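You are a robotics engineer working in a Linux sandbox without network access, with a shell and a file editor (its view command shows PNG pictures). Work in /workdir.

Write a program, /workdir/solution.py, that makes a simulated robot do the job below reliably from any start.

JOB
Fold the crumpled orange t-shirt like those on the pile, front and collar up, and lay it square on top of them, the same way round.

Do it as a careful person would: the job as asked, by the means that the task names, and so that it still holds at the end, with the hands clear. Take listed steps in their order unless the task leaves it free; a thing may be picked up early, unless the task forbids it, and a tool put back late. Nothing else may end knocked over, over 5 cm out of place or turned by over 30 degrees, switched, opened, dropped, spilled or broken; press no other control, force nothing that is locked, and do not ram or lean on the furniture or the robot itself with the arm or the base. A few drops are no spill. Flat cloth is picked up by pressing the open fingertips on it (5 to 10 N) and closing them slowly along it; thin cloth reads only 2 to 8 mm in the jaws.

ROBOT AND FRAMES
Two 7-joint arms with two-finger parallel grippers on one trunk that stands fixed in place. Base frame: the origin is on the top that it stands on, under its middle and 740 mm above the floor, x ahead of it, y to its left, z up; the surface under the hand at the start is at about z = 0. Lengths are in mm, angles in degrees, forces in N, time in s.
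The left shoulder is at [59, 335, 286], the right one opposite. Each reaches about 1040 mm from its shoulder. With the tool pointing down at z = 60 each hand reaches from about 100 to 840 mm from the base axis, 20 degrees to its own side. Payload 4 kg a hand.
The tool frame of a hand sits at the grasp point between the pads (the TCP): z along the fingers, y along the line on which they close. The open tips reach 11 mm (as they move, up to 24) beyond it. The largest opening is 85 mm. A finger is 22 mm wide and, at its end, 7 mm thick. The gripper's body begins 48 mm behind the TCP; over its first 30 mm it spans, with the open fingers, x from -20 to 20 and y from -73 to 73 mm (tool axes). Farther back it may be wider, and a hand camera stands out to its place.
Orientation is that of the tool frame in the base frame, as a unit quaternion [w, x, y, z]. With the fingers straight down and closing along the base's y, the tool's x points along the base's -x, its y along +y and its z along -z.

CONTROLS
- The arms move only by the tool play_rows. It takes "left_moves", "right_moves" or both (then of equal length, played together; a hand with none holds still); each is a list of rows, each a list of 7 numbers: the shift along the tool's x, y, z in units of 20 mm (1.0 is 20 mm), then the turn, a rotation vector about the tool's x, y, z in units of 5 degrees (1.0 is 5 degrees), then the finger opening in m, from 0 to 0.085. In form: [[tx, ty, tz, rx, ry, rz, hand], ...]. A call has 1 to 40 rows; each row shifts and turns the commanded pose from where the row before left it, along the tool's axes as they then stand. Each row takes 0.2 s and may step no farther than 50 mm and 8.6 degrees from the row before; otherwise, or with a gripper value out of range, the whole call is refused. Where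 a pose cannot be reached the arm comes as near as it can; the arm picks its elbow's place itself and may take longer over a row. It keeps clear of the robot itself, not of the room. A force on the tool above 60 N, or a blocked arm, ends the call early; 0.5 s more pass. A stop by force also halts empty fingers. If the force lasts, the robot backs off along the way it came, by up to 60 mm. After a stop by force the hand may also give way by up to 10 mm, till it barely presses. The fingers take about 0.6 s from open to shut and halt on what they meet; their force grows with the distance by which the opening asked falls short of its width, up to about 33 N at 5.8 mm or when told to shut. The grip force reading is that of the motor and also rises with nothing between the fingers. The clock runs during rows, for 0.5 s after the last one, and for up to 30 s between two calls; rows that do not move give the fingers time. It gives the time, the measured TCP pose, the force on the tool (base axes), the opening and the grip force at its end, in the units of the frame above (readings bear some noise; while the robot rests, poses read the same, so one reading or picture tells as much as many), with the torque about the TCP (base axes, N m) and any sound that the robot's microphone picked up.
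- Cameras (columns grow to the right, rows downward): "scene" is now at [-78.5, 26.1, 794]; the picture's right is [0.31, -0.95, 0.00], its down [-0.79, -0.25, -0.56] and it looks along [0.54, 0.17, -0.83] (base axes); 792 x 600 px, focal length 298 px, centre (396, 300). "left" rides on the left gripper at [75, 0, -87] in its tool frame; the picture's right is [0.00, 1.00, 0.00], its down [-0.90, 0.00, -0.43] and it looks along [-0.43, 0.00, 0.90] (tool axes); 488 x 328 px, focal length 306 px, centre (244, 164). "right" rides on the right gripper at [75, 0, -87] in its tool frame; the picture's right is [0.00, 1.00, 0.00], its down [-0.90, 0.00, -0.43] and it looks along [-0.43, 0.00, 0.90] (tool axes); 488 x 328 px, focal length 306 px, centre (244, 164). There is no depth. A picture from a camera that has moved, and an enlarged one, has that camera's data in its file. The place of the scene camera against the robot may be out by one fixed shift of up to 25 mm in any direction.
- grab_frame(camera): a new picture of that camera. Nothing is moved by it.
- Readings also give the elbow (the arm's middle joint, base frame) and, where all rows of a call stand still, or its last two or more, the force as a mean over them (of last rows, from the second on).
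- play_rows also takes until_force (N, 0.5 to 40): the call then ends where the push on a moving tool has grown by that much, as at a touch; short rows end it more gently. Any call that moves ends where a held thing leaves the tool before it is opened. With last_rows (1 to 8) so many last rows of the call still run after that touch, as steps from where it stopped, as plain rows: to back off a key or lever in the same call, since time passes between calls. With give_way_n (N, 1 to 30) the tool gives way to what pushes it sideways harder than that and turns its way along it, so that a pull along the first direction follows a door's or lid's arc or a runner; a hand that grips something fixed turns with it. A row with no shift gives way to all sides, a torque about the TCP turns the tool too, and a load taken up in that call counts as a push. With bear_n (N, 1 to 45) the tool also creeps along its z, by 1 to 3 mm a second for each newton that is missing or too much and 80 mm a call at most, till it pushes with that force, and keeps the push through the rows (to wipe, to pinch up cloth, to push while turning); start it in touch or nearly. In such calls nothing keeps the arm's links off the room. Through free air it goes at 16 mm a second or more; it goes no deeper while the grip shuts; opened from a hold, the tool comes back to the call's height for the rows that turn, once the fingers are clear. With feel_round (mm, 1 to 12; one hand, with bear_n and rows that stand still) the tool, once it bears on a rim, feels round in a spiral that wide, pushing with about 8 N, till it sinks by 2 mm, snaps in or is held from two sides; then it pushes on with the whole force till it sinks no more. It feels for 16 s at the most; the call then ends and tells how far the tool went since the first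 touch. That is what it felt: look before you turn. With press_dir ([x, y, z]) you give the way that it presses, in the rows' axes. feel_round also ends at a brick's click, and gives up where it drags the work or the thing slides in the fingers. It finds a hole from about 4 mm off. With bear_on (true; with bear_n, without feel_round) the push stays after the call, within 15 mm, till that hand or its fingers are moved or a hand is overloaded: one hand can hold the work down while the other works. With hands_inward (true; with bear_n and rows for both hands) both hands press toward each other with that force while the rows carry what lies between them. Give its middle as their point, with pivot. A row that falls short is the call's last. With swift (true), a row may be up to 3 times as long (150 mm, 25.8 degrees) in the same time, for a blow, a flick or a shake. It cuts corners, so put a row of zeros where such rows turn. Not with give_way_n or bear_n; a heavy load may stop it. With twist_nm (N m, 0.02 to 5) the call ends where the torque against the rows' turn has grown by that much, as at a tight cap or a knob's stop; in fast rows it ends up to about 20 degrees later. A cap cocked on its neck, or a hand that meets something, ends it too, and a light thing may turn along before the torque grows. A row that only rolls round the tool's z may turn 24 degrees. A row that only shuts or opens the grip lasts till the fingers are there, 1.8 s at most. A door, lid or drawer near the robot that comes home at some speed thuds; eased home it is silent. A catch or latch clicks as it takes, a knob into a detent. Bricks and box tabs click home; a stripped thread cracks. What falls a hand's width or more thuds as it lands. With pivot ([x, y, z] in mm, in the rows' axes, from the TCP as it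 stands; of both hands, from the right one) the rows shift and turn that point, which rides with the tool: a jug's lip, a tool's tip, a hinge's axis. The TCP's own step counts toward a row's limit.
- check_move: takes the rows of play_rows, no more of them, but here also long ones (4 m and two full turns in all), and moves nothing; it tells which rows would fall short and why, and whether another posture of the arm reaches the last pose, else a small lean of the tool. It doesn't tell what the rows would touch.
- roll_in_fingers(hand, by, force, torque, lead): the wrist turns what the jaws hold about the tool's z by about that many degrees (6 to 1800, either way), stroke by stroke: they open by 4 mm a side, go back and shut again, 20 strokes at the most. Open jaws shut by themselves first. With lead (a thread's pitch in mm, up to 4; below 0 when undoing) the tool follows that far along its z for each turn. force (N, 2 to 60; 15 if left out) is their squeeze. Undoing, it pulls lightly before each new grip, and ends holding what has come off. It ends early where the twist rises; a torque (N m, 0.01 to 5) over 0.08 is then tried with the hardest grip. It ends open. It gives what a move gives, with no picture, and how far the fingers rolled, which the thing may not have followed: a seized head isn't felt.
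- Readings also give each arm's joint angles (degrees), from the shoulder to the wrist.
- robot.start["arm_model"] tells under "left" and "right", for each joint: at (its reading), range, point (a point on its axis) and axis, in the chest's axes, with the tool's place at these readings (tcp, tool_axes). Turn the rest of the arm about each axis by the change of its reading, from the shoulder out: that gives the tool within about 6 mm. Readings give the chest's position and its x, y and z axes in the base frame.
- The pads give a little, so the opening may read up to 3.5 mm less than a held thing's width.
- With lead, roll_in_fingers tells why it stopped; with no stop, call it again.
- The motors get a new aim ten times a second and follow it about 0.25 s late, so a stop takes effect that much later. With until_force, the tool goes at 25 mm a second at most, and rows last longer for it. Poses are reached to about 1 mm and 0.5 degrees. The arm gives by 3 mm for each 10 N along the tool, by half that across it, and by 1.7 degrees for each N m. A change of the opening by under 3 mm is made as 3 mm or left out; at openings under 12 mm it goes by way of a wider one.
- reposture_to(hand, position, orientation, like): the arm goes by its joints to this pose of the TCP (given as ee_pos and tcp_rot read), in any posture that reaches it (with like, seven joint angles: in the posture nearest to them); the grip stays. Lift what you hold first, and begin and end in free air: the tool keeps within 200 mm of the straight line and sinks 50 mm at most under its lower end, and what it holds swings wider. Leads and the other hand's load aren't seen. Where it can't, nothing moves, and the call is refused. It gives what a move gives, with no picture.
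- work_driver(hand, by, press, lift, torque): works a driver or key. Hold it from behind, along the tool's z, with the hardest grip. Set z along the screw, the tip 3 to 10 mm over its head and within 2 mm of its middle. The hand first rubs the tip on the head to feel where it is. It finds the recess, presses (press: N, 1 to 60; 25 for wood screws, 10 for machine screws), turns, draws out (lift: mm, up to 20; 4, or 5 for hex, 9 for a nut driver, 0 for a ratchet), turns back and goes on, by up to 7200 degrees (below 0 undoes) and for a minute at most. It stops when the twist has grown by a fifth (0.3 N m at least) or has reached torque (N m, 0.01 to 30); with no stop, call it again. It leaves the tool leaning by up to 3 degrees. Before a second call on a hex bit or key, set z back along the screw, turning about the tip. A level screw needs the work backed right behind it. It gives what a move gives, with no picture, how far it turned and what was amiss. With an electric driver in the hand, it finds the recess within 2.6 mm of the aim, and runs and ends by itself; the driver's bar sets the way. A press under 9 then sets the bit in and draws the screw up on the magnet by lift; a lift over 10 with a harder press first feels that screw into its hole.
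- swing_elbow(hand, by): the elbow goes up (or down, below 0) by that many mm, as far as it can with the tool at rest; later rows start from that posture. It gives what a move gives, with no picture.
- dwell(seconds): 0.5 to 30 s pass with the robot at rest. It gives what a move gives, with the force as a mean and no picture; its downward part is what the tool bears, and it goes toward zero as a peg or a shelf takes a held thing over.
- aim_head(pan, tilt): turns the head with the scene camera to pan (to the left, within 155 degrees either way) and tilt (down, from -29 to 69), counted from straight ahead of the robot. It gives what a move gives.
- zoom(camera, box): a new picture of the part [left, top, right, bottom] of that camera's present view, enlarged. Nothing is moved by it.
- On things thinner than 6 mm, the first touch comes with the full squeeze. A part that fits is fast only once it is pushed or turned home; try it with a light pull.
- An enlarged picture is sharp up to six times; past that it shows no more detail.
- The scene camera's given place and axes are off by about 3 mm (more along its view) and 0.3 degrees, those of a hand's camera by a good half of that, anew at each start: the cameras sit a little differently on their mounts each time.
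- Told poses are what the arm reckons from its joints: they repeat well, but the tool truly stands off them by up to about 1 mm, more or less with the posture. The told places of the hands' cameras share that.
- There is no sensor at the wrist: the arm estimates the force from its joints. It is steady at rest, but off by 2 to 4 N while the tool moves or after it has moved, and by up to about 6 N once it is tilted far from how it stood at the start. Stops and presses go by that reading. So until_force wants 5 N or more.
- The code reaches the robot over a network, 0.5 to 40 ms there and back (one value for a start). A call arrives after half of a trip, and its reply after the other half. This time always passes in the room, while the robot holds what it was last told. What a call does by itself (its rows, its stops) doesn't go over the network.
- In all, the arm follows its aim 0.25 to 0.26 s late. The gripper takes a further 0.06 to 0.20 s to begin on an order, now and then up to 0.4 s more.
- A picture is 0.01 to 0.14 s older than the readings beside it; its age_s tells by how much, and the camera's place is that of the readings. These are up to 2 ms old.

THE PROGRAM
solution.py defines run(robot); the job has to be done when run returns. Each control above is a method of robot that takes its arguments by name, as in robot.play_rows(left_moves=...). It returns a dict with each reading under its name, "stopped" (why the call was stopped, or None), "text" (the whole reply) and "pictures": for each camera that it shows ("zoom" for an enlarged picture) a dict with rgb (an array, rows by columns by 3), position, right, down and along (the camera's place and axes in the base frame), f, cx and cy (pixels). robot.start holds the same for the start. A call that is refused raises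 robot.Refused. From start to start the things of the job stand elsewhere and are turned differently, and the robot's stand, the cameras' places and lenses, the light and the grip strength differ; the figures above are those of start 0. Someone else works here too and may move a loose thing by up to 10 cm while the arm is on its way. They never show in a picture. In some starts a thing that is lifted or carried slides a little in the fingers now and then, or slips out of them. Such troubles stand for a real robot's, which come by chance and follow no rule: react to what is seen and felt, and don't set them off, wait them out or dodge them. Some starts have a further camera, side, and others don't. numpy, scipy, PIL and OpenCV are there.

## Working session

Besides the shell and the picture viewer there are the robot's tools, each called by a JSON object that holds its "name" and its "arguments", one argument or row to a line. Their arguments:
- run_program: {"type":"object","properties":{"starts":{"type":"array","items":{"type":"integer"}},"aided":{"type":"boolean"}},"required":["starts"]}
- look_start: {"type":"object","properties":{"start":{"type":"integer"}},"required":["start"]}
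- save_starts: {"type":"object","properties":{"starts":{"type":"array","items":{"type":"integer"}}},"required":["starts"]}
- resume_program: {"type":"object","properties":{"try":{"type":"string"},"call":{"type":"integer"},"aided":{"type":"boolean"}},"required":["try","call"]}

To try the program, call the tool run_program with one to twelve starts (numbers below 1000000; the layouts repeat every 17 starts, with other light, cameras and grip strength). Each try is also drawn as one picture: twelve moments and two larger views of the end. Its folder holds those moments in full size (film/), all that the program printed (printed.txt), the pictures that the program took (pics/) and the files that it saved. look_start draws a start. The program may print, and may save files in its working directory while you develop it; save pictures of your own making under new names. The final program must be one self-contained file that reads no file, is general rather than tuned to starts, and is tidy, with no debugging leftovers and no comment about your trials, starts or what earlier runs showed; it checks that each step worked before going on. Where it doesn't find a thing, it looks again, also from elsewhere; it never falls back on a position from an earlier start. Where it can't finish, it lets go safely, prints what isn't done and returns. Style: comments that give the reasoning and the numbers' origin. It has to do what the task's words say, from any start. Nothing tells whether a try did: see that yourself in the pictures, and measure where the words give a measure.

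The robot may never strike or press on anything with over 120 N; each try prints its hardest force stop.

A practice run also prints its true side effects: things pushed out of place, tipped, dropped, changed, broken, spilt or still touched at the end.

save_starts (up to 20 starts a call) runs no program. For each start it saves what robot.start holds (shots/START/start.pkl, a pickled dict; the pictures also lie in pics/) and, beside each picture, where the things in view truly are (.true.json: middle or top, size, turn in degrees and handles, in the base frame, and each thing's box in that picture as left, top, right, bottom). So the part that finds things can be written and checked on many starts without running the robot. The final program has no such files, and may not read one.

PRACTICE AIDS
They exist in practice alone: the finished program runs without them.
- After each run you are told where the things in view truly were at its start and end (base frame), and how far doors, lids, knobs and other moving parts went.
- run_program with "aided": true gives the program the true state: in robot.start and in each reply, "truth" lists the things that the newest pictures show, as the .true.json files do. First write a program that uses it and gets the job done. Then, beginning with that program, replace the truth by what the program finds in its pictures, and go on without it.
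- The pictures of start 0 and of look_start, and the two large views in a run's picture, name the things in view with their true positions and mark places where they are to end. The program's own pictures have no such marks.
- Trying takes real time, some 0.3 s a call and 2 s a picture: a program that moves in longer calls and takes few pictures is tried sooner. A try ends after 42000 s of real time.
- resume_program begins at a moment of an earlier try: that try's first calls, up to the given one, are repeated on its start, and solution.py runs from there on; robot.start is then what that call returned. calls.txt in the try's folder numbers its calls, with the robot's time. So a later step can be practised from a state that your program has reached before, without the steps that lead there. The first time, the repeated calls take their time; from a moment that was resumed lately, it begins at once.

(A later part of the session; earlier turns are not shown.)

```bash
cd /workdir; cat dev/src/e_room.py dev/src/f_plan.py
```

```text
# -------------------------------------------------------------------- room

def blend(views, image_of, height=0):
    """Mean of an image over the views on the plan, and where any of them sees."""
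    total, count = 0, 0
    for view in views:
        seen = view.seen(height)
        total, count = total + (view.plan(image_of(view), height).T * seen.T).T, count + seen
    return (total.T / np.maximum(count, 1).T).T, count > 0


def find_table(views):
    """The table's four edges as (outward normal, offset), and those of them that are walls.

    An edge lies in the table's plane, so it falls on the same line in all views,
    and it is darker on its outer side: the floor, or the shadow in the seam to a
    wall.  Beyond a seam it gets bright again, and that tells the walls.
    """
    slope, count = 0, 0
    for view in views:
        shade = cv2.GaussianBlur(view.plan(np.log(view.colour.sum(-1))), (0, 0), 1.5)
        seen = cv2.erode(view.seen().astype(np.uint8), np.ones((11, 11)))
        slope, count = slope + np.stack(np.gradient(shade)[::-1], -1) * seen[..., None], count + seen
    darker = -slope / np.maximum(count, 1)[..., None] / CELL
    rows, columns = np.nonzero(length(darker) > .008)       # 0.8 % a mm: above stains and soft shadows
    points, normals = cells_to_mm(np.c_[columns, rows]), bearing(darker[rows, columns])
    feet = np.array(POSTS, float)[:3, :2]

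    def line(angle):
        offsets = points[abs(wrap(normals - angle)) < 12] @ unit(angle)
        votes, bins = np.histogram(offsets, np.arange((feet @ unit(angle)).max() + 35, 1500, 4))
        votes = np.convolve(votes, (1, 2, 1), 'same')
        return votes.max(), bins[votes.argmax()] + 2

    turn = max(np.arange(0, 90, .5), key=lambda a: sum(line(a + side)[0] for side in (0, 90, 180, 270)))
    edges = [(unit(turn + side), line(turn + side)[1]) for side in (0, 90, 180, 270)]
    corners = np.array([n * d + m * e for (n, d), (m, e) in zip(edges, edges[1:] + edges[:1])])
    light, seen = blend(views, lambda view: view.colour.sum(-1))
    walls = []
    for (normal, offset), a, b in zip(edges, np.roll(corners, 1, 0), corners):
        spots = np.linspace(a, b, 60)[:, None] + np.array([4, 8, 12, 60])[:, None] * normal
        values = look_up(light, spots)[look_up(seen, spots).all(1)]
        if len(values) > 10 and np.median(values[:, :3].min(1) / values[:, 3]) < .85:
            walls.append((normal, offset + 8))
    return corners, walls


def rectangle(outline, near):
    """Frame at the centre of the least rectangle round an outline, turned least from `near`; its size."""
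    centre, _, angle = cv2.minAreaRect(outline.astype(np.float32))
    frame = np.array([*centre, near + wrap(angle - near, 90)])
    return frame, np.ptp(to_local(frame, outline), axis=0)


class Pile:
    """The folded shirts: a frame at their middle with y toward the collar, their size and height."""

    def __init__(self, frame, size, top):
        self.frame, self.size, self.top = frame, size, top

    def local(self, margin=0):
        half = self.size / 2 + margin
        return box(half[0], -half[1], half[1])

    def outline(self, margin=0):
        return to_world(self.frame, self.local(margin))


class Room:
    """The table, its walls, and what stands on it apart from the orange shirt."""

    def __init__(self, views):
        self.corners, self.walls = find_table(views)
        self.top = filled(self.corners)
        self.to_edge = distance_to(~self.top) - distance_to(self.top)
        # What the survey could not see counts as taken, except right round the robot's own posts.
        self.things = np.zeros_like(self.top)
        posts = np.any([filled(box(105, -105, 105) + (x, y)) for x, y, _, _ in POSTS[:3]], 0)
        self.blind = opened(self.top & ~np.any([view.seen() for view in views], 0) & ~posts, 50)
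        self.note(views)

    def tint(self, view):
        """Colour of each pixel as against the bare table's, whatever the light and the camera's cast."""
        tint = np.log(view.colour[..., ::2] / view.colour[..., 1:2])
        on_table = look_up(self.top, view.ground()) & view.valid & ~view.orange
        if on_table.sum() < 2000:
            return np.zeros_like(tint)
        light = view.colour.sum(-1)
        return tint - np.median(tint[on_table & (light >= np.median(light[on_table]))], 0)

    def note(self, views):
        """Bring the plan of the things up to date where these views see.

        The table's own tint varies by 0.05; a pale blue basket differs from it by 0.2.
        """
        foreign, seen = blend(views, lambda v: (length(self.tint(v)) > .13) & ~v.shirt(9), 20)
        self.things = opened(np.where(seen, foreign > .5, self.things) & (self.to_edge > 12), 14)
        self.outlines = [cv2.convexHull(o.astype(np.float32))[:, 0].astype(float) for o in outlines(self.things, 2500)]
        self.to_things = distance_to(np.any([self.blind] + [filled(o) for o in self.outlines], 0))

    def cramp(self, cloth):
        """How tight it is for cloth to lie at these points."""
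        to_posts = np.min([length(cloth - (x, y)) - radius for x, y, radius, _ in POSTS[:3]], 0)
        return (excess(look_up(self.to_edge, cloth).min(-1), 45, -5) + excess(to_posts.min(-1), 45, 5)
                + excess(look_up(self.to_things, cloth).min(-1), 70, 15))

    def pile_outline(self):
        """The thing whose size is most like that of a shirt folded in thirds and in half."""
        misfits = [abs(np.log(np.sort(rectangle(o, 0)[1]) / (.58 * 2 * HEM, NECK[1] / 2))).max() for o in self.outlines]
        return self.outlines[np.argmin(misfits)] if misfits and min(misfits) < .25 else None

    def height_of(self, outline, views):
        """The height at which the pattern on a thing's top falls on the same spots in all views."""
        frame, size = rectangle(outline, 0)
        spots = to_world(frame, grid(*[np.arange(-half, half, 3) for half in size / 2 - 15]))
        tints, heights, scatter = [self.tint(view) for view in views], np.arange(10, 110, 2), []
        for height in heights:
            values, seen = (np.array(part) for part in zip(*[v.sample(t, at(spots, height)) for v, t in zip(views, tints)]))
            count = seen.sum(0)
            mean = (values * seen[..., None]).sum(0) / np.maximum(count, 1)[:, None]
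            scatter.append((length(values - mean) ** 2 * seen).sum() / max((count - 1).clip(0).sum(), 1))
        return float(heights[np.argmin(scatter)])

    def measure_pile(self, view, near, top):
        """The top shirt of the pile, from a view that shows all of it; None if it does not."""
        tint = view.plan(self.tint(view), top - 6)        # its rounded rim lies a little below its top
        seen = view.seen(top - 6)
        known = filled(near) & seen & (length(tint) > .13)
        if known.sum() * CELL ** 2 < 5000:
            return None
        colour = np.median(tint[known], 0)
        same = opened(seen & (length(tint - colour) < length(colour) / 2) & (self.to_edge > 0), 6)
        found = [o for o in outlines(same, 15000) if length(o.mean(0) - near.mean(0)) < 200]
        if not found or look_up(distance_to(~seen), found[0]).min() < 6:
            return None
        frame, size = rectangle(found[0], 0)
        if size[0] > size[1]:
            frame, size = rectangle(found[0], frame[2] + 90)
        # A print sits on the chest, and that lies toward the fold, away from the collar.
        printed = (distance_to(~filled(found[0])) > 8) & ~same
        if printed.sum() * CELL ** 2 < 300:
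            return None
        if to_local(frame, cells_to_mm(np.argwhere(printed)[:, ::-1])).mean(0)[1] > 0:
            frame[2] = wrap(frame[2] + 180)
        return Pile(frame, size, top)


# ----------------------------------------------------------------- strokes
# The shirt's right half, lying flat: x from its middle, y from its hem.  These
# are the measures of the small t-shirt, taken from pictures of it laid out.
HEM, ARMPIT, SLEEVE, SEAM, NECK, NAPE = 160, (161, 252), (205, 360), (130, 392), (50, 428), (0, 413)

# A stroke gives each hand that takes part a list of poses in some frame, as a
# rule a grip and then the way along which the cloth is led.
SPARE = 11         # the outer finger comes down this far outside the cloth's edge
THIN, THICK = 39, 51   # openings for a few layers and for the whole folded shirt


def grip(edge, inward, opening=THIN, lean=2):
    """The pose of a pinch on an edge: its inner finger stays, its outer one sweeps the edge in.

    On a stack the fingers lean, so that the outer one is on the table while the
    inner one is on top of the cloth.
    """
    along = unit(inward)
    return pose(np.asarray(edge) + along * (opening - SPARE), max(2.5, .45 * lean), inward + 90, along * lean, opening)


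def way(inward, points, tilt=(0, 0)):
    return [pose(p[:2], p[2], inward + 90, tilt) for p in points]


def arc(start, end, height, inward, count):
    """Half an ellipse from one point over to another."""
    angles = np.linspace(0, np.pi, count + 1)[1:, None]
    start, end = np.asarray(start, float), np.asarray(end, float)
    return way(inward, start + (end - start) * (1 - np.cos(angles)) / 2 + np.sin(angles) * [0, 0, height])


def pair(side):
    """Each hand with the sign of its x, given that of the left one."""
    return ('left', side), ('right', -side)


def drag(hand):
    """Hang the shirt from one point and draw it down along -y: its lowest point trails."""
    return {hand: way(90, [(0, 440, 496), (0, 220, 255), (0, 0, 12)])}


def spread(side, span):
    """Hang it from two tips and draw it down along -y, so that it falls open behind the hands."""
    return {h: way(90 + 90 * s, [(s * span / 2, 360, 400), (s * span / 2, 180, 195), (s * span / 2, 0, 11)])
            for h, s in pair(side)}


def lay_by_hem(side, span=2 * HEM - 24):
    """The collar touches first; the hands travel the shirt's length, or a pleat would be left across it."""
    return {h: way(90, [(s * span / 2, y, z) for y, z in ((447, 426), (242, 216), (47, 24), (22, 9))])
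            for h, s in pair(side)}


def fold_side(side, sleeve_hand, half_width, sleeve=(SLEEVE[0], SLEEVE[1] - 14), hem=(HEM, 14), count=2):
    """Fold one side in by its sleeve and its hem corner; the bend takes up 18 mm of cloth."""
    stroke = {}
    for hand, (x, y) in ((sleeve_hand, sleeve), (OTHER[sleeve_hand], hem)):
        first = grip((side * x, y), 90 + 90 * side)
        end = side * (2 * half_width + 18) - first[0]
        stroke[hand] = [first, *arc(first[:3], (end, y, 11), .3 * abs(end - first[0]), 90 + 90 * side, count)]
    return stroke


def turn_over(side, sleeve_hand):
    """Lay the shirt across, hanging from the sleeve and the hem corner that end on this side."""
    return {hand: way(90 + 90 * side, [(-side * 230, y, 420), (0, y, 200), (side * x, y, 11)])
            for hand, (x, y) in ((sleeve_hand, (SLEEVE[0] - 20, 345)), (OTHER[sleeve_hand], (HEM - 20, 14)))}


def tow(side, half_span, distance):
    """Draw the strip nearer by its hem."""
    grips = {h: grip((s * half_span, 0), 90, lean=4) for h, s in pair(side)}
    return {h: [g, *way(90, [(g[0], g[1] - distance, 9)])] for h, g in grips.items()}


def fold_in_half(side, half_span, edges=(412, 412), count=2):
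    """Take the strip by its shoulders and bring them over to the hem."""
    stroke = {}
    for (hand, s), edge in zip(pair(side), edges):
        first = grip((s * half_span, edge), -90, lean=6)
        x = s * (half_span + 3)                    # a little wider keeps the collar edge taut
        stroke[hand] = [first, *arc((x, first[1], 16), (x, 38, 26), 150, -90, count)]
    return stroke


def take_packet(side, half_span, size):
    """Take the folded shirt (frame at its middle, y to the collar) by its collar end and let it hang."""
    return {h: [grip((s * half_span, size / 2), -90, THICK, 9),
                *way(-90, [(s * half_span, size / 2 - 60, 76), (s * half_span, size / 2 - 150, size + 30)])]
            for h, s in pair(side)}


def lay_packet(side, half_span, size, top):
    """Set its fold down, then swing its collar end down round it: nothing slides on what lies below."""
    hang = size - (THICK - SPARE)
    steps = ((0, hang + 60), (0, hang + 12), (25, hang - 3), (.5 * hang, .79 * hang), (.87 * hang, .42 * hang), (hang + 10, 24))
    return {h: way(-90, [(s * half_span, y - size / 2 - 12, top + z) for y, z in steps], (0, -15)) for h, s in pair(side)}


def put(frame, *strokes):
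    """Strokes, one after the other, in a frame or in each of many frames."""
    return {h: placed(np.asarray(frame)[..., None, :], np.concatenate([s[h] for s in strokes])) for h in strokes[0]}


def joined(first, second):
    return {h: np.concatenate([first[h], np.broadcast_to(second[h], first[h].shape[:-2] + second[h].shape[-2:])], -2)
            for h in first}


def moved(frames, x, y, turn=0):
    return np.concatenate([to_world(frames, np.array([x, y], float)), frames[..., 2:] + turn], -1)


def rate(room, stroke):
    """Strain of a stroke with each camera on its better side; and the stroke so turned."""
    fits = {}
    for hand, poses in stroke.items():
        both = np.stack([poses, poses + [0, 0, 0, 180, 0, 0, 0]], -3)
        if len(stroke) == 2:
            # A camera that stands out toward a near hand needs both hands to lean apart.
            across = (stroke[OTHER[hand]] - poses)[..., None, :, :2]
            facing = (dot(unit(both[..., 3]), across) > .7 * length(across)) & (length(across) < 220)
            both[..., 4:6] += 14 * facing[..., None] * unit(both[..., 3])
        grips = int(poses[..., 0, 6].max() > 0)
        parts = [eased(hand, both[..., :grips, :], room.walls, True), eased(hand, both[..., grips:, :], room.walls)]
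        both, balls, strain = (np.concatenate(p, axis) for p, axis in zip(zip(*parts), (-2, -3, -1)))
        roll = np.unwrap(wrap(both[..., 3] - heading(hand, both)), period=360)
        low = both[..., 2] < 40
        strain = (strain + excess(abs(roll), 160, 185) + low * excess(look_up(room.to_things, both[..., :2]), 85, 40)
                  + low * excess(look_up(room.to_edge, both[..., :2]), 45, 10))
        fits[hand] = both, balls, strain
    if len(stroke) == 1:
        total = strain[..., :, None, :]
    else:
        (_, left_balls, left), (_, right_balls, right) = fits['left'], fits['right']
        total = (left[..., :, None, :] + right[..., None, :, :]
                 + crowding(left_balls[..., :, None, :, :, :], right_balls[..., None, :, :, :, :]))
    total = (total.max(-1) + total.mean(-1)) / 2
    if total.ndim > 2:
        return total.min((-1, -2)), None
    sides = dict(zip([h for h in HANDS if h in stroke], np.unravel_index(total.argmin(), total.shape)))
    return total.min(), {h: fits[h][0][sides[h]] for h in stroke}


def least(room, *strokes):
    return np.min([rate(room, stroke)[0] for stroke in strokes], 0)


def patch(half_widths):
    """Points that cover a shape given as (y, half width) pairs."""
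    rows, widths = np.array(half_widths, float).T
    rows_at = np.unique(np.r_[rows, np.arange(rows[0], rows[-1], 60)])
    return np.array([(share * np.interp(y, rows, widths), y) for y in rows_at for share in np.linspace(-1, 1, 7)])


def best_frame(room, cloth, costs):
    """The frame on the table in which the cloth has room and the strokes strain the arms least."""
    def ranked(frames, keep):
        total = room.cramp(to_world(frames[:, None], cloth))
        for cost, count in zip([None, *costs], np.geomspace(keep, keep / 10, len(costs) + 1)):
            total = total + (cost(frames) if cost else 0)
            order = np.argsort(total)[:int(count)]
            frames, total = frames[order], total[order]
        return frames, total

    spots = grid(np.arange(0, 900, 35), np.arange(-800, 800, 35))
    spots = spots[(look_up(room.to_edge, spots) > 0)
                  & (np.max([length(spots - SHOULDER[h][:2]) for h in HANDS], 0) < 1000)]
    frames = np.array([(*spot, turn) for spot in spots for turn in range(0, 360, 10)], float)
    frames, total = ranked(frames[room.cramp(to_world(frames[:, None], cloth)) < 2 * LIMIT], 4000)
    if not len(frames):
        raise Trouble('there is no room on the table')
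    frames, total = ranked((frames[:4, None] + grid((-14, 0, 14), (-14, 0, 14), (-4, 0, 4))).reshape(-1, 3), 1000)
    return frames[0], total[0]


DRAGGED = patch(((-25, 40), (250, 125), (480, 100)))
SPREAD = patch(((-30, 240), (60, 225), (110, 170), (325, 165)))
FLAT = patch(((0, HEM), (250, HEM + 10), (360, SLEEVE[0]), (NECK[1], 60)))
STRIP = patch(((0, 92), (NECK[1], 92)))
TOWS = (0, 70, 140, 210)


class Layout:
    """Where on the table each step is done."""

    def __init__(self, room, pile):
        self.room, self.pile = room, pile
        self.choose_pile_place()
        # Folding in half turns the collar end round, so the hands' sides swap between the two frames.
        side, half = -self.side, pile.size[0] / 2
        self.flat = best_frame(room, FLAT, [
            lambda f: least(room, put(f, lay_by_hem(side))),
            lambda f: least(room, *[put(f, fold_side(1, h, half)) for h in HANDS]),
            lambda f: least(room, *[put(f, fold_side(-1, h, half)) for h in HANDS]),
            lambda f: np.min([self.finishing(f, distance) for distance in TOWS], 0)])
        self.drags = {h: best_frame(room, DRAGGED, [
            lambda f: least(room, put(f, drag(h))),
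            lambda f: least(room, put(f, {h: [grip((0, -20), 90)], OTHER[h]: [grip((0, 470), -90)]})),
            lambda f: least(room, put(f, {OTHER[h]: [grip((0, 280), -90)]}))]) for h in HANDS}
        self.spread = min(((*best_frame(room, SPREAD, [
            lambda f: least(room, put(f, spread(side, 440))),
            lambda f: least(room, put(f, {h: [grip((s * 148, 300), -90)] for h, s in pair(side)})),
            *[lambda f, h=h, s=s: least(room, put(f, {h: [grip((s * 90, 320), -90 - s * 35)],
                                                      OTHER[h]: [grip((-s * 220, 0), 90 - s * 55)]}))
              for h, s in pair(side)]]), side) for side in (-1, 1)), key=lambda found: found[1])

    def onto_pile(self, side, frame):
        return put(frame, lay_packet(side, self.pile.size[0] / 2 - 24, self.pile.size[1], self.pile.top))

    def choose_pile_place(self):
        """Which hand takes which side of the pile, and how far the pile must slide for both to reach it."""
        shifts = np.array([(0, 0)] + [unit(a) * d for a in (0, 90, 180, 270) for d in range(40, 321, 40)])
        frames = np.array([moved(self.pile.frame, *shift) for shift in shifts])
        price = 6 * (length(shifts) > 0) + length(shifts) / 80
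        price += excess(look_up(self.room.to_edge, to_world(frames[:, None], self.pile.local())).min(-1), 20, -5)
        costs = {side: price + least(self.room, self.onto_pile(side, frames)) for side in (-1, 1)}
        print(np.c_[shifts, costs[-1], costs[1]].round(1).T)
        self.side = min(costs, key=lambda side: costs[side].min())
        self.shift = shifts[costs[self.side].argmin()]

    def finishing(self, frames, distance):
        """Strain of the last steps if the strip is first towed this far."""
        half, size = self.pile.size[0] / 2, self.pile.size[1]
        towed = moved(frames, 0, -distance)
        carry = joined(put(moved(towed, 0, size / 2, 180), take_packet(self.side, half - 24, size)),
                       self.onto_pile(self.side, moved(self.pile.frame, *self.shift)))
        carry = {h: poses[..., [0, 2, 3, -1], :] for h, poses in carry.items()}
        cost = least(self.room, put(towed, fold_in_half(-self.side, half - 16))) + least(self.room, carry)
        if distance:
            cost = cost + 2 + least(self.room, put(frames, tow(-self.side, half - 20, distance)))
        return cost + self.room.cramp(to_world(towed[..., None, :], STRIP))
```

```bash
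cd /workdir; cat dev/s1.py dev/dbg.py dev/off.py dev/t5.py dev/fake.py; cat dev/last.sh
```

```text
def run(robot):
    arms = Arms(robot)
    # pull back
    goals = {}
    for h in HANDS:
        p = arms.pose[h].copy(); hd = heading(h, p); p[:2] = around(h, hd, 330); p[2] = 330; goals[h] = [p]
    arms.move(goals)
    def sv(h, hd, r=420, z=510, lean=35): return pose(around(h, hd, r), z, hd, unit(hd) * lean, OPEN)
    for h in HANDS:
        arms.straighten(h, sv(h, np.clip(heading(h, arms.pose[h]), -25, 25), 370, 440, 25))
    for hd, r, z, lean in ((-50, 420, 510, 35), (0, 420, 510, 35), (45, 420, 510, 35), (45, 290, 450, 10), (0, 290, 450, 10), (-60, 290, 450, 10)):
        arms.travel({h: sv(h, hd, r, z, lean) for h in HANDS})
        for h in HANDS: robot.grab_frame(camera=h)

# ---- dev only
import builtins, time, pickle
_log = open('log.txt', 'w'); _t0 = time.time(); _c = [time.process_time(), 0]
def print(*a, **k): builtins.print(*a, file=_log, flush=True)
np.set_printoptions(precision=0, suppress=True, linewidth=200)
class Spy:
    def __init__(s, r): s.r = r; s.start = r.start; s.Refused = r.Refused; s.truth = {}
    def __getattr__(s, n):
        def f(**k):
            cpu = time.process_time() - _c[0]; r = getattr(s.r, n)(**k); _c[1] += 1
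            for t in r.get('truth', []) or []: s.truth[t['name'] + ('' if 'fold' not in t['name'] else str(t['centre'][2] > 20))] = t
            if n == 'grab_frame':
                t = [t for t in r.get('truth', []) or [] if t['name'] == 'small t-shirt']
                print(f"#{_c[1]} pic {k['camera']} cpu{cpu:.1f}", *([] if not t else ['own', np.array(t[0]['own_corners'], int).tolist(), 'neck', t[0]['neck'], 'open', t[0]['lies_open'], 'top', t[0]['top_z']]))
            elif 't' in r:
                rows = len(k.get('left_moves') or k.get('right_moves') or [])
                print(f"#{_c[1]} [{time.time()-_t0:.0f}s t={r['t']} cpu{cpu:.1f}] {n[:4]}{rows} {(r['stopped'] or '')[:90]}", ' | '.join(
                    f"{[round(x) for x in r[h+'_ee_pos']]} F{[round(x) for x in r[h+'_contact_force']]} o{r[h+'_opening']} g{round(r[h+'_finger_force'])} q{[round(x) for x in r.get(h+'_joint angles',[])]}" for h in HANDS).replace(', ', ','))
            _c[0] = time.process_time()
            return r
        return f
_run = run
def run(robot):
    try: _run(Spy(robot))
    except Exception:
        import traceback; print(traceback.format_exc()); raise
import sys, glob, json, numpy as np, cv2, re, importlib
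sys.path.insert(0, '/workdir/dev')
from load import load
from mont import mont
def build(*parts):
    src = ''.join(open(f).read() for p in parts for f in sorted(glob.glob(f'/workdir/dev/src/{p}_*.py')))
    g = {}; exec(compile(src, 'sol', 'exec'), g); import types; return types.SimpleNamespace(**g), g
def sweep_views(S, d):
    fs = sorted(f for f in glob.glob(d + '/pics/*.png') if '000_' not in f); out = []
    P = ((-50, 420, 510, 35), (0, 420, 510, 35), (45, 420, 510, 35), (45, 290, 450, 10), (0, 290, 450, 10), (-60, 290, 450, 10))
    for i, f in enumerate(fs):
        hd, r, z, lean = P[i // 2]
        poses = {h: S.pose(S.around(h, hd, r), z, hd, S.unit(hd) * lean, 85) for h in S.HANDS}
        out.append(S.View(load(f), 'left' if 'left' in f else 'right', poses))
    return out
def show(a):
    "plan -> x up, y left"
    return np.ascontiguousarray(np.swapaxes(a, 0, 1)[::-1, ::-1])
from off import *
import time, pickle
S, g = build('[a-f]'); np.set_printoptions(precision=1, suppress=True, linewidth=250)
ims = []
for k, fr in ((0, (655, 484, 46)), (14, (619, 448, 46)), (2, (129, -555, -89)), (9, (79, -505, -89))):
    V = sweep_views(S, f'../runs/018_start{k}'); R = S.Room(V); t = time.time()
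    pile = S.Pile(np.array(fr, float), np.array([185., 221]), 42)
    L = S.Layout(R, pile); print(k, 'time', round(time.time() - t, 1), 'side', L.side, 'shift', L.shift, '\nflat', L.flat, '\ndrags', L.drags, '\nspread', L.spread)
    f = L.flat[0]; side = -L.side
    print('  cramp', R.cramp(S.to_world(f, S.FLAT)), 'hem', S.least(R, S.put(f, S.lay_by_hem(side))), 'sides', [[S.least(R, S.put(f, S.fold_side(s, h, 92))).round(1) for h in S.HANDS] for s in (1, -1)], 'fin', [L.finishing(f, d).round(1) for d in S.TOWS])
    col, seen = S.blend(V, lambda v: v.colour); col = np.ascontiguousarray(col[..., ::-1].astype('u1'))
    def poly(p, c): cv2.polylines(col, [cv2.convexHull(((p - S.PLAN_ORIGIN) / 2).astype('i'))], True, c, 2)
    poly(S.to_world(f, S.FLAT), (0, 0, 255)); poly(S.to_world(L.spread[0], S.SPREAD), (255, 0, 0))
    for h, c in (('left', (0, 255, 255)), ('right', (255, 0, 255))): poly(S.to_world(L.drags[h][0], S.DRAGGED), c)
    ims.append(show(col))
mont(ims, 'm.png', 2, 990, 740)
"""kinematic stand-in for the robot"""
import numpy as np, pickle
from scipy.spatial.transform import Rotation as Rot
class Fake:
    class Refused(Exception): pass
    def __init__(s, k):
        s.start = pickle.load(open(f'/workdir/shots/{k}/start.pkl', 'rb')); s.r = {a: b for a, b in s.start.items() if a not in ('pictures', 'arm_model')}; s.hook = None
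    def get(s, h):
        q = s.r[h + '_tcp_rot']; return np.array(s.r[h + '_ee_pos'], float), Rot.from_quat([*q[1:], q[0]])
    def put(s, h, p, R):
        q = R.as_quat(); s.r = dict(s.r); s.r[h + '_ee_pos'] = p.tolist(); s.r[h + '_tcp_rot'] = [q[3], *q[:3]]
    def play_rows(s, **k):
        for h in ('left', 'right'):
            rows = k.get(h + '_moves')
            if rows is None: continue
            n = len(rows); assert n <= 40; p, R = s.get(h)
            for r in rows:
                r = np.array(r)
                if np.linalg.norm(r[:3]) * 20 > 50 or np.linalg.norm(r[3:6]) * 5 > 8.6: raise s.Refused(f'row too long {r}')
                p = p + R.apply(r[:3] * 20); R = R * Rot.from_rotvec(r[3:6] * 5, degrees=True)
            s.put(h, p, R); s.r[h + '_opening'] = max(r[6] * 1000, 2.); s.r[h + '_finger_force'] = 33.
        s.r['t'] = round(s.r['t'] + n * .2 + .5, 1); return s.r
    def reposture_to(s, hand, position, orientation, like):
        s.put(hand, np.array(position), Rot.from_quat([*orientation[1:], orientation[0]])); s.r['t'] += 7.5; s.r[hand + '_joint angles'] = like; return s.r
    def dwell(s, seconds): s.r = dict(s.r); s.r['t'] += seconds; return s.r
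    def grab_frame(s, camera):
        p, R = s.get(camera); M = R.as_matrix()
        pic = dict(position=p + M @ [75, 0, -87], right=M[:, 1], down=M @ [-.9017, 0, -.4323], along=M @ [-.4323, 0, .9017], f=306., cx=244., cy=164., rgb=np.zeros((328, 488, 3), 'u1'))
        if s.hook: pic['rgb'] = s.hook(pic)
        return dict(s.r, pictures={camera: pic})
cd /workdir; D=$(ls -d runs/* | tail -1); echo $D; cat $D/log.txt | cut -c1-300;  python3 dev/mont.py 4 490 $(ls $D/pics/*.png | grep -v scene | tail -${1:-12})
```

```bash
cd /workdir; cat dev/lib2.py; cat dev/e11.py; cat dev/e7.py; ls runs
```

```text
def sil(p, z=4):
    m = orange(p['rgb']).astype('u1')
    c = max(cv2.findContours(m, cv2.RETR_EXTERNAL, cv2.CHAIN_APPROX_NONE)[0], key=cv2.contourArea)[:, 0] + .5
    return unproj(p, c, z)[:, :2]
def pinch2(b, spec, w=.045, z=26, hi=100, slide=None):
    Rs = {h: easy(h, P3(p, 25), c) for h, (p, c) in spec.items()}
    b.go(step=48, **{h: [(P3(b.pos(h), max(hi, b.pos(h)[2])), None, w), (P3(p, hi), Rs[h], w), (P3(p, 45),), (P3(p, z),)] for h, (p, c) in spec.items()})
    if slide is None: r = b.play({h: [(b.pos(h), b.rot(h), o) for o in (w, 0)] for h in spec}, bear_n=7)
    else: r = b.play({h: [(b.pos(h) + P3(slide * (w - o) * 500, 0), b.rot(h), o) for o in (w, w * .66, w * .33, 0, 0)] for h in spec}, bear_n=7)
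    if r['stopped']: b.go(**{h: [(None, None, 0), (None,), (None,)] for h in spec})
def arc(b, ends, k=.75, zend=36, n=8, step=25):
    ways = {}
    for h, e in ends.items():
        s = b.pos(h)[:2]; r = np.linalg.norm(e - s) / 2; cam = cam_of(b, h); ways[h] = []
        for t in np.linspace(0, np.pi, n + 1)[1:]:
            p = P3(s + (e - s) * (1 - np.cos(t)) / 2, 26 + (zend - 26) * t / np.pi + k * r * np.sin(t))
            ways[h].append((p, easy(h, p, cam)))
    b.go(step=step, **ways)
def look(b, c=(370, -40)):
    t = hv(b, 'right', c, 600, 0, (300, 380, 300)); b.pic('scene')
    return t, b.zoom('right', [60, 0, 430, 260])

def rect(C, a0):
    (c, (w, L), th) = cv2.minAreaRect(C.astype('f')); a = unit(a0 + wrap(th - a0, 90)); l = np.array([-a[1], a[0]])
    print('rect', np.round(c), round(ang(a)), 'len', np.ptp(C @ a).round(), 'wid', np.ptp(C @ l).round())
    return np.array(c), a, l, np.ptp(C @ a), np.ptp(C @ l)
def wipe(b, dirs, w=.016, far=35, up=90, dz=0):
    b.go(step=12, **{h: [(b.pos(h) + P3(d * 5, 0), None, w), (b.pos(h) + P3(d * 10, 0),), (b.pos(h) + P3(d * far, dz),)] for h, d in dirs.items()})
    b.go(step=45, **{h: [(b.pos(h) + [0, 0, up],)] for h in dirs})
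def frame(z, x):
    z = np.array(z, float); z /= np.linalg.norm(z); x = np.array(x, float); x -= z * (x @ z); x /= np.linalg.norm(x)
    return np.stack([x, np.cross(z, x), z], 1)
S = {'left': 1, 'right': -1}
def pinch3(b, spec, w=.045, z=26, hi=100, slide=None):
    b.go(step=48, **{h: [(P3(b.pos(h), max(hi, b.pos(h)[2])), None, w), (P3(p, hi), R, w), (P3(p, 50),), (P3(p, z),)] for h, (p, R) in spec.items()})
    if slide is None: r = b.play({h: [(b.pos(h), b.rot(h), o) for o in (w, 0)] for h in spec}, bear_n=7)
    else: r = b.play({h: [(b.pos(h) + P3(slide * (w - o) * 500, 0), b.rot(h), o) for o in (w, w * .66, w * .33, 0, 0, 0)] for h in spec}, bear_n=7)
    if r['stopped']: b.go(**{h: [(None, None, 0), (None,), (None,)] for h in spec})
def short(s, r, what):
    s.last = r
    print(f"[{time.time()-s.t0:.0f}s t={r['t']}] {what} {(r['stopped'] or '')[:70]}", ' | '.join(
        f"{[round(x) for x in r[h+'_ee_pos']]} F{[round(x) for x in r[h+'_contact_force']]} o{r[h+'_opening']} g{round(r[h+'_finger_force'])} q{[round(x) for x in r.get(h+'_joint angles',[])]}" for h in ('left', 'right')).replace(', ', ','), flush=True)
Bot.note = short
def ext(w): return float(np.interp(w, [20, 40, 60, 85], [24, 22.8, 19, 11]))
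def scoop(b, spec, w=45, tau=14, press=1.5, floor=4, hi=100):
    """spec: {hand: (inner fingertip's place, inward unit vector, camera direction)}"""
    t = np.radians(tau); poses = {}
    for h, (p, d, cam) in spec.items():
        R = frame(P3(d * np.sin(t), -np.cos(t)), P3(cam, 0)); y = P3(d * np.cos(t), np.sin(t)); poses[h] = []
        for o in np.linspace(w, 0, 7):
            tip = P3(p, max(floor, (o + 7) * np.sin(t) - press))
            poses[h].append((tip - y * o / 2 - R[:, 2] * ext(o), R, o / 1000))
    b.go(step=48, **{h: [(P3(b.pos(h), max(hi, b.pos(h)[2])), None, w / 1000), (P3(q[0][0], hi), q[0][1]), (q[0][0] + [0, 0, 22],), (q[0][0] + [0, 0, 6],), (q[0][0],)] for h, q in poses.items()})
    for h in spec: b.pic(h)
    b.play({h: q[1:] for h, q in poses.items()})
    if min(b.last[h + '_finger_force'] for h in spec) < 25: b.go(**{h: [(None, None, 0)] for h in spec})
    for h in spec: b.pic(h)
def run(robot):
    b = Bot(robot)
    C = sil(b.zoom('right', [60, 0, 430, 260]), 8); c, a, l, L, w = rect(C, -12); hm = c - a * L / 2
    def W(x, y): return hm + l * x + a * y
    def V(h, lean=0, splay=0, cam=1): return frame(P3(a * np.tan(np.radians(lean)) - S[h] * l * np.tan(np.radians(splay)), -1), P3(l * S[h] * cam, 0))
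    def two(y, z, lean, s=68): return {h: (P3(W(S[h] * s + x0, y), z), V(h, lean)) for h in BASE}
    def seq(*ws, **k): b.go(**k, **{h: [w[h] for w in ws] for h in BASE})
    Y = (C - hm) @ a; X = (C - hm) @ l; top = X[(Y > L - 70) & (Y < L - 35)]; x0 = (top.max() + top.min()) / 2; s = np.ptp(top) / 2 - 16
    ys = {h: Y[np.abs(X - x0 - S[h] * s) < 4].max() for h in BASE}; print(x0, s, ys)
    scoop(b, {h: (W(S[h] * s + x0, ys[h] - 27), -a, l * S[h]) for h in BASE}, w=38, tau=6, floor=2.5)
    y0 = L - 45; sh = 40; y1 = sh + 38
    seq(two(y0 + sh, 40, 5, s + 2), step=20); x0 = 0
    seq(*[two(y1 + (y0 + sh - y1) * (1 + np.cos(t)) / 2, 40 + 10 * t / np.pi + 150 * np.sin(t), 0, s + 3) for t in np.linspace(0, np.pi, 11)[1:]], step=35); b.pic('left'); b.pic('right')
    wipe(b, {h: -a for h in BASE})
    t, p = look(b, (330, -30)); print(t)
    C = sil(p, 10); c, a, l, L, w = rect(C, -12); hm = c - a * L / 2
    scoop(b, {h: (W(S[h] * 68, 40), a, l * S[h]) for h in BASE}, tau=9)
    seq(two(60, 100, 9), step=25)
    seq(two(150, 200, 0), two(260, 265, 0), two(380, 265, 20), step=30); b.go(**{h: [(None,)] * 3 for h in BASE}); TT(b, 'left'); b.pic('right'); b.pic('scene')
    seq(two(380, 215, 20), two(355, 200, 20), two(290, 165, 20), two(225, 100, 20), two(190, 48, 20), step=20); TT(b, 'left'); b.pic('right')
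    wipe(b, {h: -a for h in BASE})
    t, p = look(b, (430, -40)); print(t)
    C = sil(p, 10); c, a, l, L, w = rect(C, -12); hm = c - a * L / 2
def sil(p, z=4):
    m = orange(p['rgb']).astype('u1')
    c = max(cv2.findContours(m, cv2.RETR_EXTERNAL, cv2.CHAIN_APPROX_NONE)[0], key=cv2.contourArea)[:, 0] + .5
    return unproj(p, c, z)[:, :2]
def pinch2(b, spec, w=.045, z=26, hi=100, slide=None):
    Rs = {h: easy(h, P3(p, 25), c) for h, (p, c) in spec.items()}
    b.go(step=48, **{h: [(P3(b.pos(h), max(hi, b.pos(h)[2])), None, w), (P3(p, hi), Rs[h], w), (P3(p, 45),), (P3(p, z),)] for h, (p, c) in spec.items()})
    if slide is None: r = b.play({h: [(b.pos(h), b.rot(h), o) for o in (w, 0)] for h in spec}, bear_n=7)
    else: r = b.play({h: [(b.pos(h) + P3(slide * (w - o) * 500, 0), b.rot(h), o) for o in (w, w * .66, w * .33, 0, 0)] for h in spec}, bear_n=7)
    if r['stopped']: b.go(**{h: [(None, None, 0), (None,), (None,)] for h in spec})
def arc(b, ends, k=.75, zend=36, n=8, step=25):
    ways = {}
    for h, e in ends.items():
        s = b.pos(h)[:2]; r = np.linalg.norm(e - s) / 2; cam = cam_of(b, h); ways[h] = []
        for t in np.linspace(0, np.pi, n + 1)[1:]:
            p = P3(s + (e - s) * (1 - np.cos(t)) / 2, 26 + (zend - 26) * t / np.pi + k * r * np.sin(t))
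            ways[h].append((p, easy(h, p, cam)))
    b.go(step=step, **ways)
def look(b, c=(370, -40)):
    t = hv(b, 'right', c, 600, 0, (300, 380, 300)); b.pic('scene')
    return t, b.zoom('right', [60, 0, 430, 260])
def run(robot):
    b = Bot(robot)
    t = TT(b, 'right'); K = np.array(t['own_corners'])[:, :2]; m = np.array(t['centre'][:2])
    held = {'left': 1, 'right': 0}
    ax = K[1] - K[0]; ax /= np.linalg.norm(ax); up = np.array([ax[1], -ax[0]])
    pinch(b, {h: (K[i] + up * 6 + ax * (12 if i == 0 else -12), ang(up)) for h, i in held.items()}, 0)
    s = np.linalg.norm(b.pos('left') - b.pos('right')) / 2
    S = {'left': 1, 'right': -1}; cams = {'left': -102, 'right': 78}
    a = unit(-12); l = unit(78); hm = np.array([165., 0])
    def W(x, y): return hm + l * x + a * y
    def R(h, t): return tool(h, (0, 0), cams[h], t, 0)
    def E(h, y, z): p = P3(W(S[h] * s, y), z); return p, easy(h, p, cams[h])
    b.go(step=45, **{h: [(P3(b.pos(h), 110),), (P3(W(S[h] * s, 425), 450), R(h, 35)), (None,), (None,)] for h in BASE})
    b.go(step=30, **{h: [(P3(W(S[h] * s, 415), 425), R(h, 35)), (P3(W(S[h] * s, 220), 240), R(h, 10)), E(h, 25, 48), E(h, 0, 33)] for h in BASE})
    release(b, BASE)
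    t, p = look(b)
    for h, o in (('left', 'right'), ('right', 'left')):
        sg = S[h]; K = np.array(t['own_corners'])[:, :2]; nk = np.array(t['neck'][:2]); kc = K[1 if sg > 0 else 0]
        d = nk - kc; a = unit(ang(d) + sg * np.degrees(np.arcsin(158 / np.linalg.norm(d)))); l = np.array([-a[1], a[0]]); hm = kc - sg * l * 158
        C = sil(p); Y = (C - hm) @ a; X = (C - hm) @ l
        i = np.argmax(sg * X + .5 * Y); xs, ys = sg * X[i] - 7, Y[i] - 14; xh = 152
        print('pose', hm, ang(a), 'sleeve', xs, ys)
        pinch2(b, {h: (W(sg * xs, ys), ang(a)), o: (W(sg * xh, 14), ang(a))}, .04, slide=None if sg > 0 else -sg * l)
        add = 38 if sg > 0 else 20
        arc(b, {h: W(sg * (2 * 90 - xs + add), ys), o: W(sg * (2 * 90 - xh + add), 14)}, .6)
        b.pic(h); b.pic(o)
        release(b, BASE, .025, 120)
        t, p = look(b)
    C = sil(p, 10); (c, (w, L), th) = cv2.minAreaRect(C.astype('f')); a = unit(th + 90) if L > w else unit(th); a *= np.sign(a[0]); l = np.array([-a[1], a[0]])
    w, L = sorted((w, L)); hm = np.array(c) - a * L / 2; print('strip', w, L)
    Y = (C - hm) @ a; X = (C - hm) @ l
    ys = {h: Y[np.abs(X - S[h] * 70) < 4].max() - 8 for h in BASE}; print(ys)
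    pinch2(b, {h: (W(S[h] * 70, ys[h]), ang(l * S[h])) for h in BASE}, z=32)
    arc(b, {h: W(S[h] * 70, L + 20 - ys[h]) for h in BASE}, .8, 48, 10, 35)
    b.pic('left'); b.pic('right')
    release(b, BASE, .03, 120)
    t, p = look(b, (330, -30)); print(t)
    C = sil(p, 12); Y = (C - hm) @ a; X = (C - hm) @ l; print('size', np.ptp(X), np.ptp(Y))
    g = W((X.max() + X.min()) / 2, Y.max() - 8); h = 'right'
    pinch2(b, {h: (g, ang(l))}, .055, z=34)
    b.go(step=30, right=[(P3(g - a * 30, 130),), (P3(g - a * 120, 250),), (P3(g - a * 150, 330),), (None,)], left=[(None,), ((300, 200, 250), tool('left', (0, 0), -90, 60, -90)), (None,), (None,)])
    TT(b, 'left'); b.pic('scene')
    ways = []; c0 = ang(l)
    for f, p in ((.25, (380, -180, 330)), (.5, (420, -330, 330)), (.75, (400, -470, 330)), (1, (350, -555, 330))):
        ways.append((p, easy(h, p, c0 + (-89 - c0) * f)))
    b.go(step=35, right=ways + [(None,), (None,)]); b.pic('scene')
    b.go(step=25, right=[(p, easy(h, p, -89)) for p in ((330, -555, 270), (250, -555, 215), (150, -555, 135), (70, -555, 92), (30, -555, 78))]); b.pic('scene'); b.pic('right')
    b.go(right=[(None, None, .03), (b.pos(h) + [0, 0, 2],), (b.pos(h) + [0, 0, 6],), (b.pos(h) + [-10, -30, 100],)])
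    t = hv(b, 'right', (150, -640), 560, -89); print(t); b.zoom('right', [100, 60, 400, 300]); b.pic('scene')
002_start1
003_start0
004_start0
004_start3
004_start6
005_start0
005_start2
009_start11
009_start2
009_start26
009_start28
009_start36
009_start43
009_start45
009_start53
009_start9
010_start11
011_start11
012_start11
013_start11
014_start11
015_start11
016_start11
017_start11
018_start0
018_start11
018_start14
018_start19
018_start2
018_start21
018_start26
018_start29
018_start3
018_start43
018_start6
018_start9
```

```bash
cd /workdir; cat dev/e4.py; cat dev/lib1.py; ls runs/009_start0* runs/009_start11 runs/009_start11/pics; cat dev/mont.py dev/load.py
```

```text
def run(robot):
    b = Bot(robot); A = {h: Arm(robot.start, h) for h in BASE}
    f = robot.start['pictures']['scene']['f']
    V = {353.9: 0, 358.3: 1, 391.6: 2, 338.0: 0, 312.3: 1, 338.5: 2, 375.7: 0, 326.9: 1, 307.0: 2}.get(f, 1); print('V', V)
    C = np.array([380., -70]); e = np.array([0, 1.]); n = np.array([1., 0])
    S = {'left': 1, 'right': -1}; O = {'left': 'right', 'right': 'left'}
    t = [x for x in robot.start['truth'] if x['name'] == 'small t-shirt'][0]
    for h in BASE:
        p = P3(C + e * S[h] * 250, 300); neutral(b, A, h, p, tool(h, p))
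    c = np.array(t['centre'][:2]) + [65, -10]
    pinch(b, {'left': (c, 0)}, V, .06, 36)
    h = 'left'; held = {}
    for k in range(2):
        o = O[h]; a = C - e * S[h] * 220 - n * 30; z = C + e * S[h] * 250 - n * 30
        away = P3(C + e * S[o] * 400 + n * 20, 300)
        top = P3(a, 520)
        b.go(step=48, **{h: [(P3(b.pos(h), 120),), (top, easy(h, top)), (None,), (P3(z, 50), easy(h, P3(z, 50)))], o: [(None,), (away, easy(o, away), .085), (None,), (None,)]})
        p, R = view_pose(o, C + e * S[o] * 60, 480)
        b.go(step=48, **{o: [(p, R, .085)]})
        t = TT(b, o); K = np.array(t['own_corners'])[:, :2]
        d = np.linalg.norm(K - z, axis=1); i = int(np.argmax(d)); print('dist', d.round(), 'take', i)
        u = (z - K[i]) / d[i]
        pinch(b, {o: (K[i] + u * 6, ang(u))}, V); held[o] = i
        if k == 0: release(b, [h]); h = o
    for k in range(3):
        # both lift, stretch, lay
        span = {1: 235, 5: 400}.get(sum(held.values()), 300 if abs(held['left'] - held['right']) == 2 else 425)
        mid = C - n * 110
        W = {h: P3(mid + e * S[h] * span / 2, 430) for h in BASE}
        b.go(step=45, **{h: [(P3(b.pos(h) - P3(e * S[h] * 20, 0), 120),), (W[h], easy(h, W[h], 0))] for h in BASE})
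        b.go(step=4, until_force=5, **{h: [(W[h] + P3(e * S[h] * 40, 0),)] for h in BASE})
        span = np.linalg.norm(b.pos('left') - b.pos('right')); print('held', held, 'span', span); span -= 8
        TT(b, 'left'); b.pic('scene')
        L = 390 if sum(held.values()) in (1, 5) else 320
        b.go(step=35, **{h: [(P3(mid - n * 110 + e * S[h] * span / 2, L), easy(h, P3(mid - n * 110 + e * S[h] * span / 2, L), 0)), (P3(C + n * 170 + e * S[h] * span / 2, 35), down(180))] for h in BASE})
        done = sum(held.values()) == 5
        release(b, BASE)
        b.go(step=48, left=[(P3(C + e * 330, 300), down(180), .085)], right=[view_pose('right', C, 520) + (.085,)])
        t = TT(b, 'right'); b.pic('scene')
        if done: break
        K = np.array(t['own_corners'])[:, :2]; m = np.array(t['centre'][:2])
        held = {'left': 2, 'right': 3} if K[2, 1] > K[3, 1] else {'left': 3, 'right': 2}
        pinch(b, {h: (K[i] + (m - K[i]) / np.linalg.norm(m - K[i]) * 6, ang(m - K[i])) for h, i in held.items()}, V)
def reach_ok(h, p, R):
    """planar model of the arm: wrist distance and wrist bend"""
    w = np.asarray(p) - 310 * R[:, 2] - P3(BASE[h], 286)
    D = np.linalg.norm(w)
    if not 262 < D < 722: return False
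    r = np.hypot(w[0], w[1])
    if r < 60: return False
    up = np.arctan2(w[2], r) - np.arccos((314 ** 2 + D ** 2 - 421 ** 2) / (2 * 314 * D))
    fore = np.array([w[0] / r * np.cos(up), w[1] / r * np.cos(up), np.sin(up)])
    return fore @ R[:, 2] > np.cos(np.radians(110))
def easy(h, p, cam=None):
    for t in (0, 5, -5, 10, -10, 15, -15, 20, -20, 25, 30, 35, 40, 45, 50, 55, 60, 65, 70):
        R = tool(h, p, cam, t)
        if reach_ok(h, p, R): return R
    print('no reach', h, p); return tool(h, p, cam, 45)
def neutral(b, A, h, p, R):
    sg = -1 if h == 'left' else 1
    q = A[h].ik(np.array(p, float), R, [sg * heading(h, p), 20, 0, 90, 0, 60, 0])[0]
    r = b.r.reposture_to(hand=h, position=[float(x) for x in p], orientation=R_quat(R), like=[float(x) for x in q]); b.note(r, 'repost')
def view_pose(h, c, H=540, cam=None, lean=25):
    """camera H over c"""
    cam = heading(h, c) if cam is None else cam
    R = down(cam + 180, lean, cam)
    along = R @ np.array([-np.sin(np.radians(25.5 - 10)), 0, np.cos(np.radians(25.5 - 10))])
    eye = P3(c, 0) + along * H / along[2]
    return eye - R @ np.array([75, 0, -87]), R
def TT(b, h):
    r = b.r.grab_frame(camera=h)
    for t in r.get('truth', []):
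        if t['name'] == 'small t-shirt':
            print('   own', np.array(t['own_corners'], int).tolist(), 'neck', t['neck'], 'open', t['lies_open'], 'top', t['top_z']); return t
    r = b.r.grab_frame(camera='scene')
    for t in r.get('truth', []):
        if t['name'] == 'small t-shirt':
            print('   own*', np.array(t['own_corners'], int).tolist(), 'neck', t['neck'], 'open', t['lies_open'], 'top', t['top_z']); return t
def cam_of(b, h): return ang(b.rot(h)[:, 0])
def short(s, r, what):
    s.last = r
    print(f"[{time.time()-s.t0:.0f}s t={r['t']}] {what} {(r['stopped'] or '')[:70]}", ' | '.join(
        f"{[round(x) for x in r[h+'_ee_pos']]} F{[round(x) for x in r[h+'_contact_force']]} o{r[h+'_opening']} g{round(r[h+'_finger_force'])}" for h in ('left', 'right')), flush=True)
Bot.note = short
def pinch(b, spec, V=0, w=.045, z=26):
    """spec: {hand: (point, closing direction)}"""
    Rs = {h: easy(h, P3(p, 25), cam_for(h, p, c)) for h, (p, c) in spec.items()}
    b.go(step=48, **{h: [(P3(b.pos(h), max(100, b.pos(h)[2])), None, w), (P3(p, 90), Rs[h], w), (P3(p, 45),), (P3(p, z),)] for h, (p, c) in spec.items()})
    def rows(h, os, jit):
        P = b.pos(h); R = b.rot(h)
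        return [(P + R[:, 0] * jit * (k % 2), R, o) for k, o in enumerate(os)]
    if V == 0: r = b.play({h: rows(h, (w, 0), 0) for h in spec}, bear_n=7)
    elif V == 1: r = b.play({h: rows(h, (w, w * .8, w * .6, w * .4, 0, 0, 0), .3) for h in spec}, bear_n=6)
    else: r = b.play({h: [(P3(spec[h][0], zz) + Rs[h][:, 0] * .3 * (k % 2), Rs[h], o) for k, (zz, o) in enumerate(((23, w), (23, w * .8), (23.5, w * .6), (24, w * .4), (25, 0), (25, 0), (25, 0)))] for h in spec})
    if r['stopped']: b.go(**{h: [(None, None, 0), (None,), (None,)] for h in spec})
def release(b, hs, w=.04, up=80):
    b.go(**{h: [(None, None, w), (b.pos(h) + [0, 0, 2],), (b.pos(h) + [0, 0, 6],), (b.pos(h) + [0, 0, up],)] for h in hs})
import builtins
_log = open('log.txt', 'w')
def print(*a, **k):
    builtins.print(*a, file=_log, flush=True)
def hv(b, h, c, H=520, cam=None, other=None):
    p, R = view_pose(h, np.array(c, float), H, cam)
    w = {h: [(p, R, .085)]}
    if other is not None:
        o = 'left' if h == 'right' else 'right'; w[o] = [(np.array(other, float), easy(o, other), .085)]
    b.go(step=48, **w); return TT(b, h)
def lay2(b, A0, A1, top, cams, step=35, low=33):
    """both hands up over A0, down to A1"""
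    b.go(step=45, **{h: [(P3(b.pos(h), 110),), (P3(A0[h], top), easy(h, P3(A0[h], top), cams[h])), (None,)] for h in A0})
    TT(b, 'left'); b.pic('scene')
    b.go(step=step, **{h: [(P3(A1[h], low), easy(h, P3(A1[h], low), cams[h]))] for h in A0})
runs/009_start11:
calls.txt
film
film.png
pics
printed.txt
solution.py

runs/009_start11/pics:
000_left.json
000_left.png
000_right.json
000_right.png
000_scene.json
000_scene.png
011_right.json
011_right.png
019_left.json
019_left.png
027_left.json
027_left.png
028_scene.json
028_scene.png
033_right.json
033_right.png
034_scene.json
034_scene.png
041_left.json
041_left.png
042_scene.json
042_scene.png
047_right.json
047_right.png
048_scene.json
048_scene.png
import sys,cv2,numpy as np,os
def mont(files,out,cols=3,w=660,h=500):
    rows=(len(files)+cols-1)//cols
    M=np.zeros((rows*h,cols*w,3),np.uint8)
    for i,f in enumerate(files):
        im=cv2.imread(f) if isinstance(f,str) else f
        s=min(w/im.shape[1],h/im.shape[0]); im=cv2.resize(im,None,fx=s,fy=s,interpolation=cv2.INTER_AREA if s<1 else cv2.INTER_CUBIC)[:h,:w].copy()
        if isinstance(f,str): cv2.putText(im,os.path.basename(f),(4,16),0,.5,(0,255,255),1)
        M[i//cols*h:i//cols*h+im.shape[0],i%cols*w:i%cols*w+im.shape[1]]=im
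    cv2.imwrite(out,M)
if __name__=='__main__':
    c=int(sys.argv[1]); w=int(sys.argv[2])
    mont(sys.argv[3:],'/workdir/dev/m.png',c,w,int(w*.76))
import json,cv2,numpy as np
def load(f):
    p={k:(np.array(v) if isinstance(v,list) else v) for k,v in json.load(open(f[:-4]+'.json')).items()}
    p['rgb']=cv2.imread(f)[...,::-1].copy(); return pls: cannot access 'runs/009_start0*': No such file or directory
```

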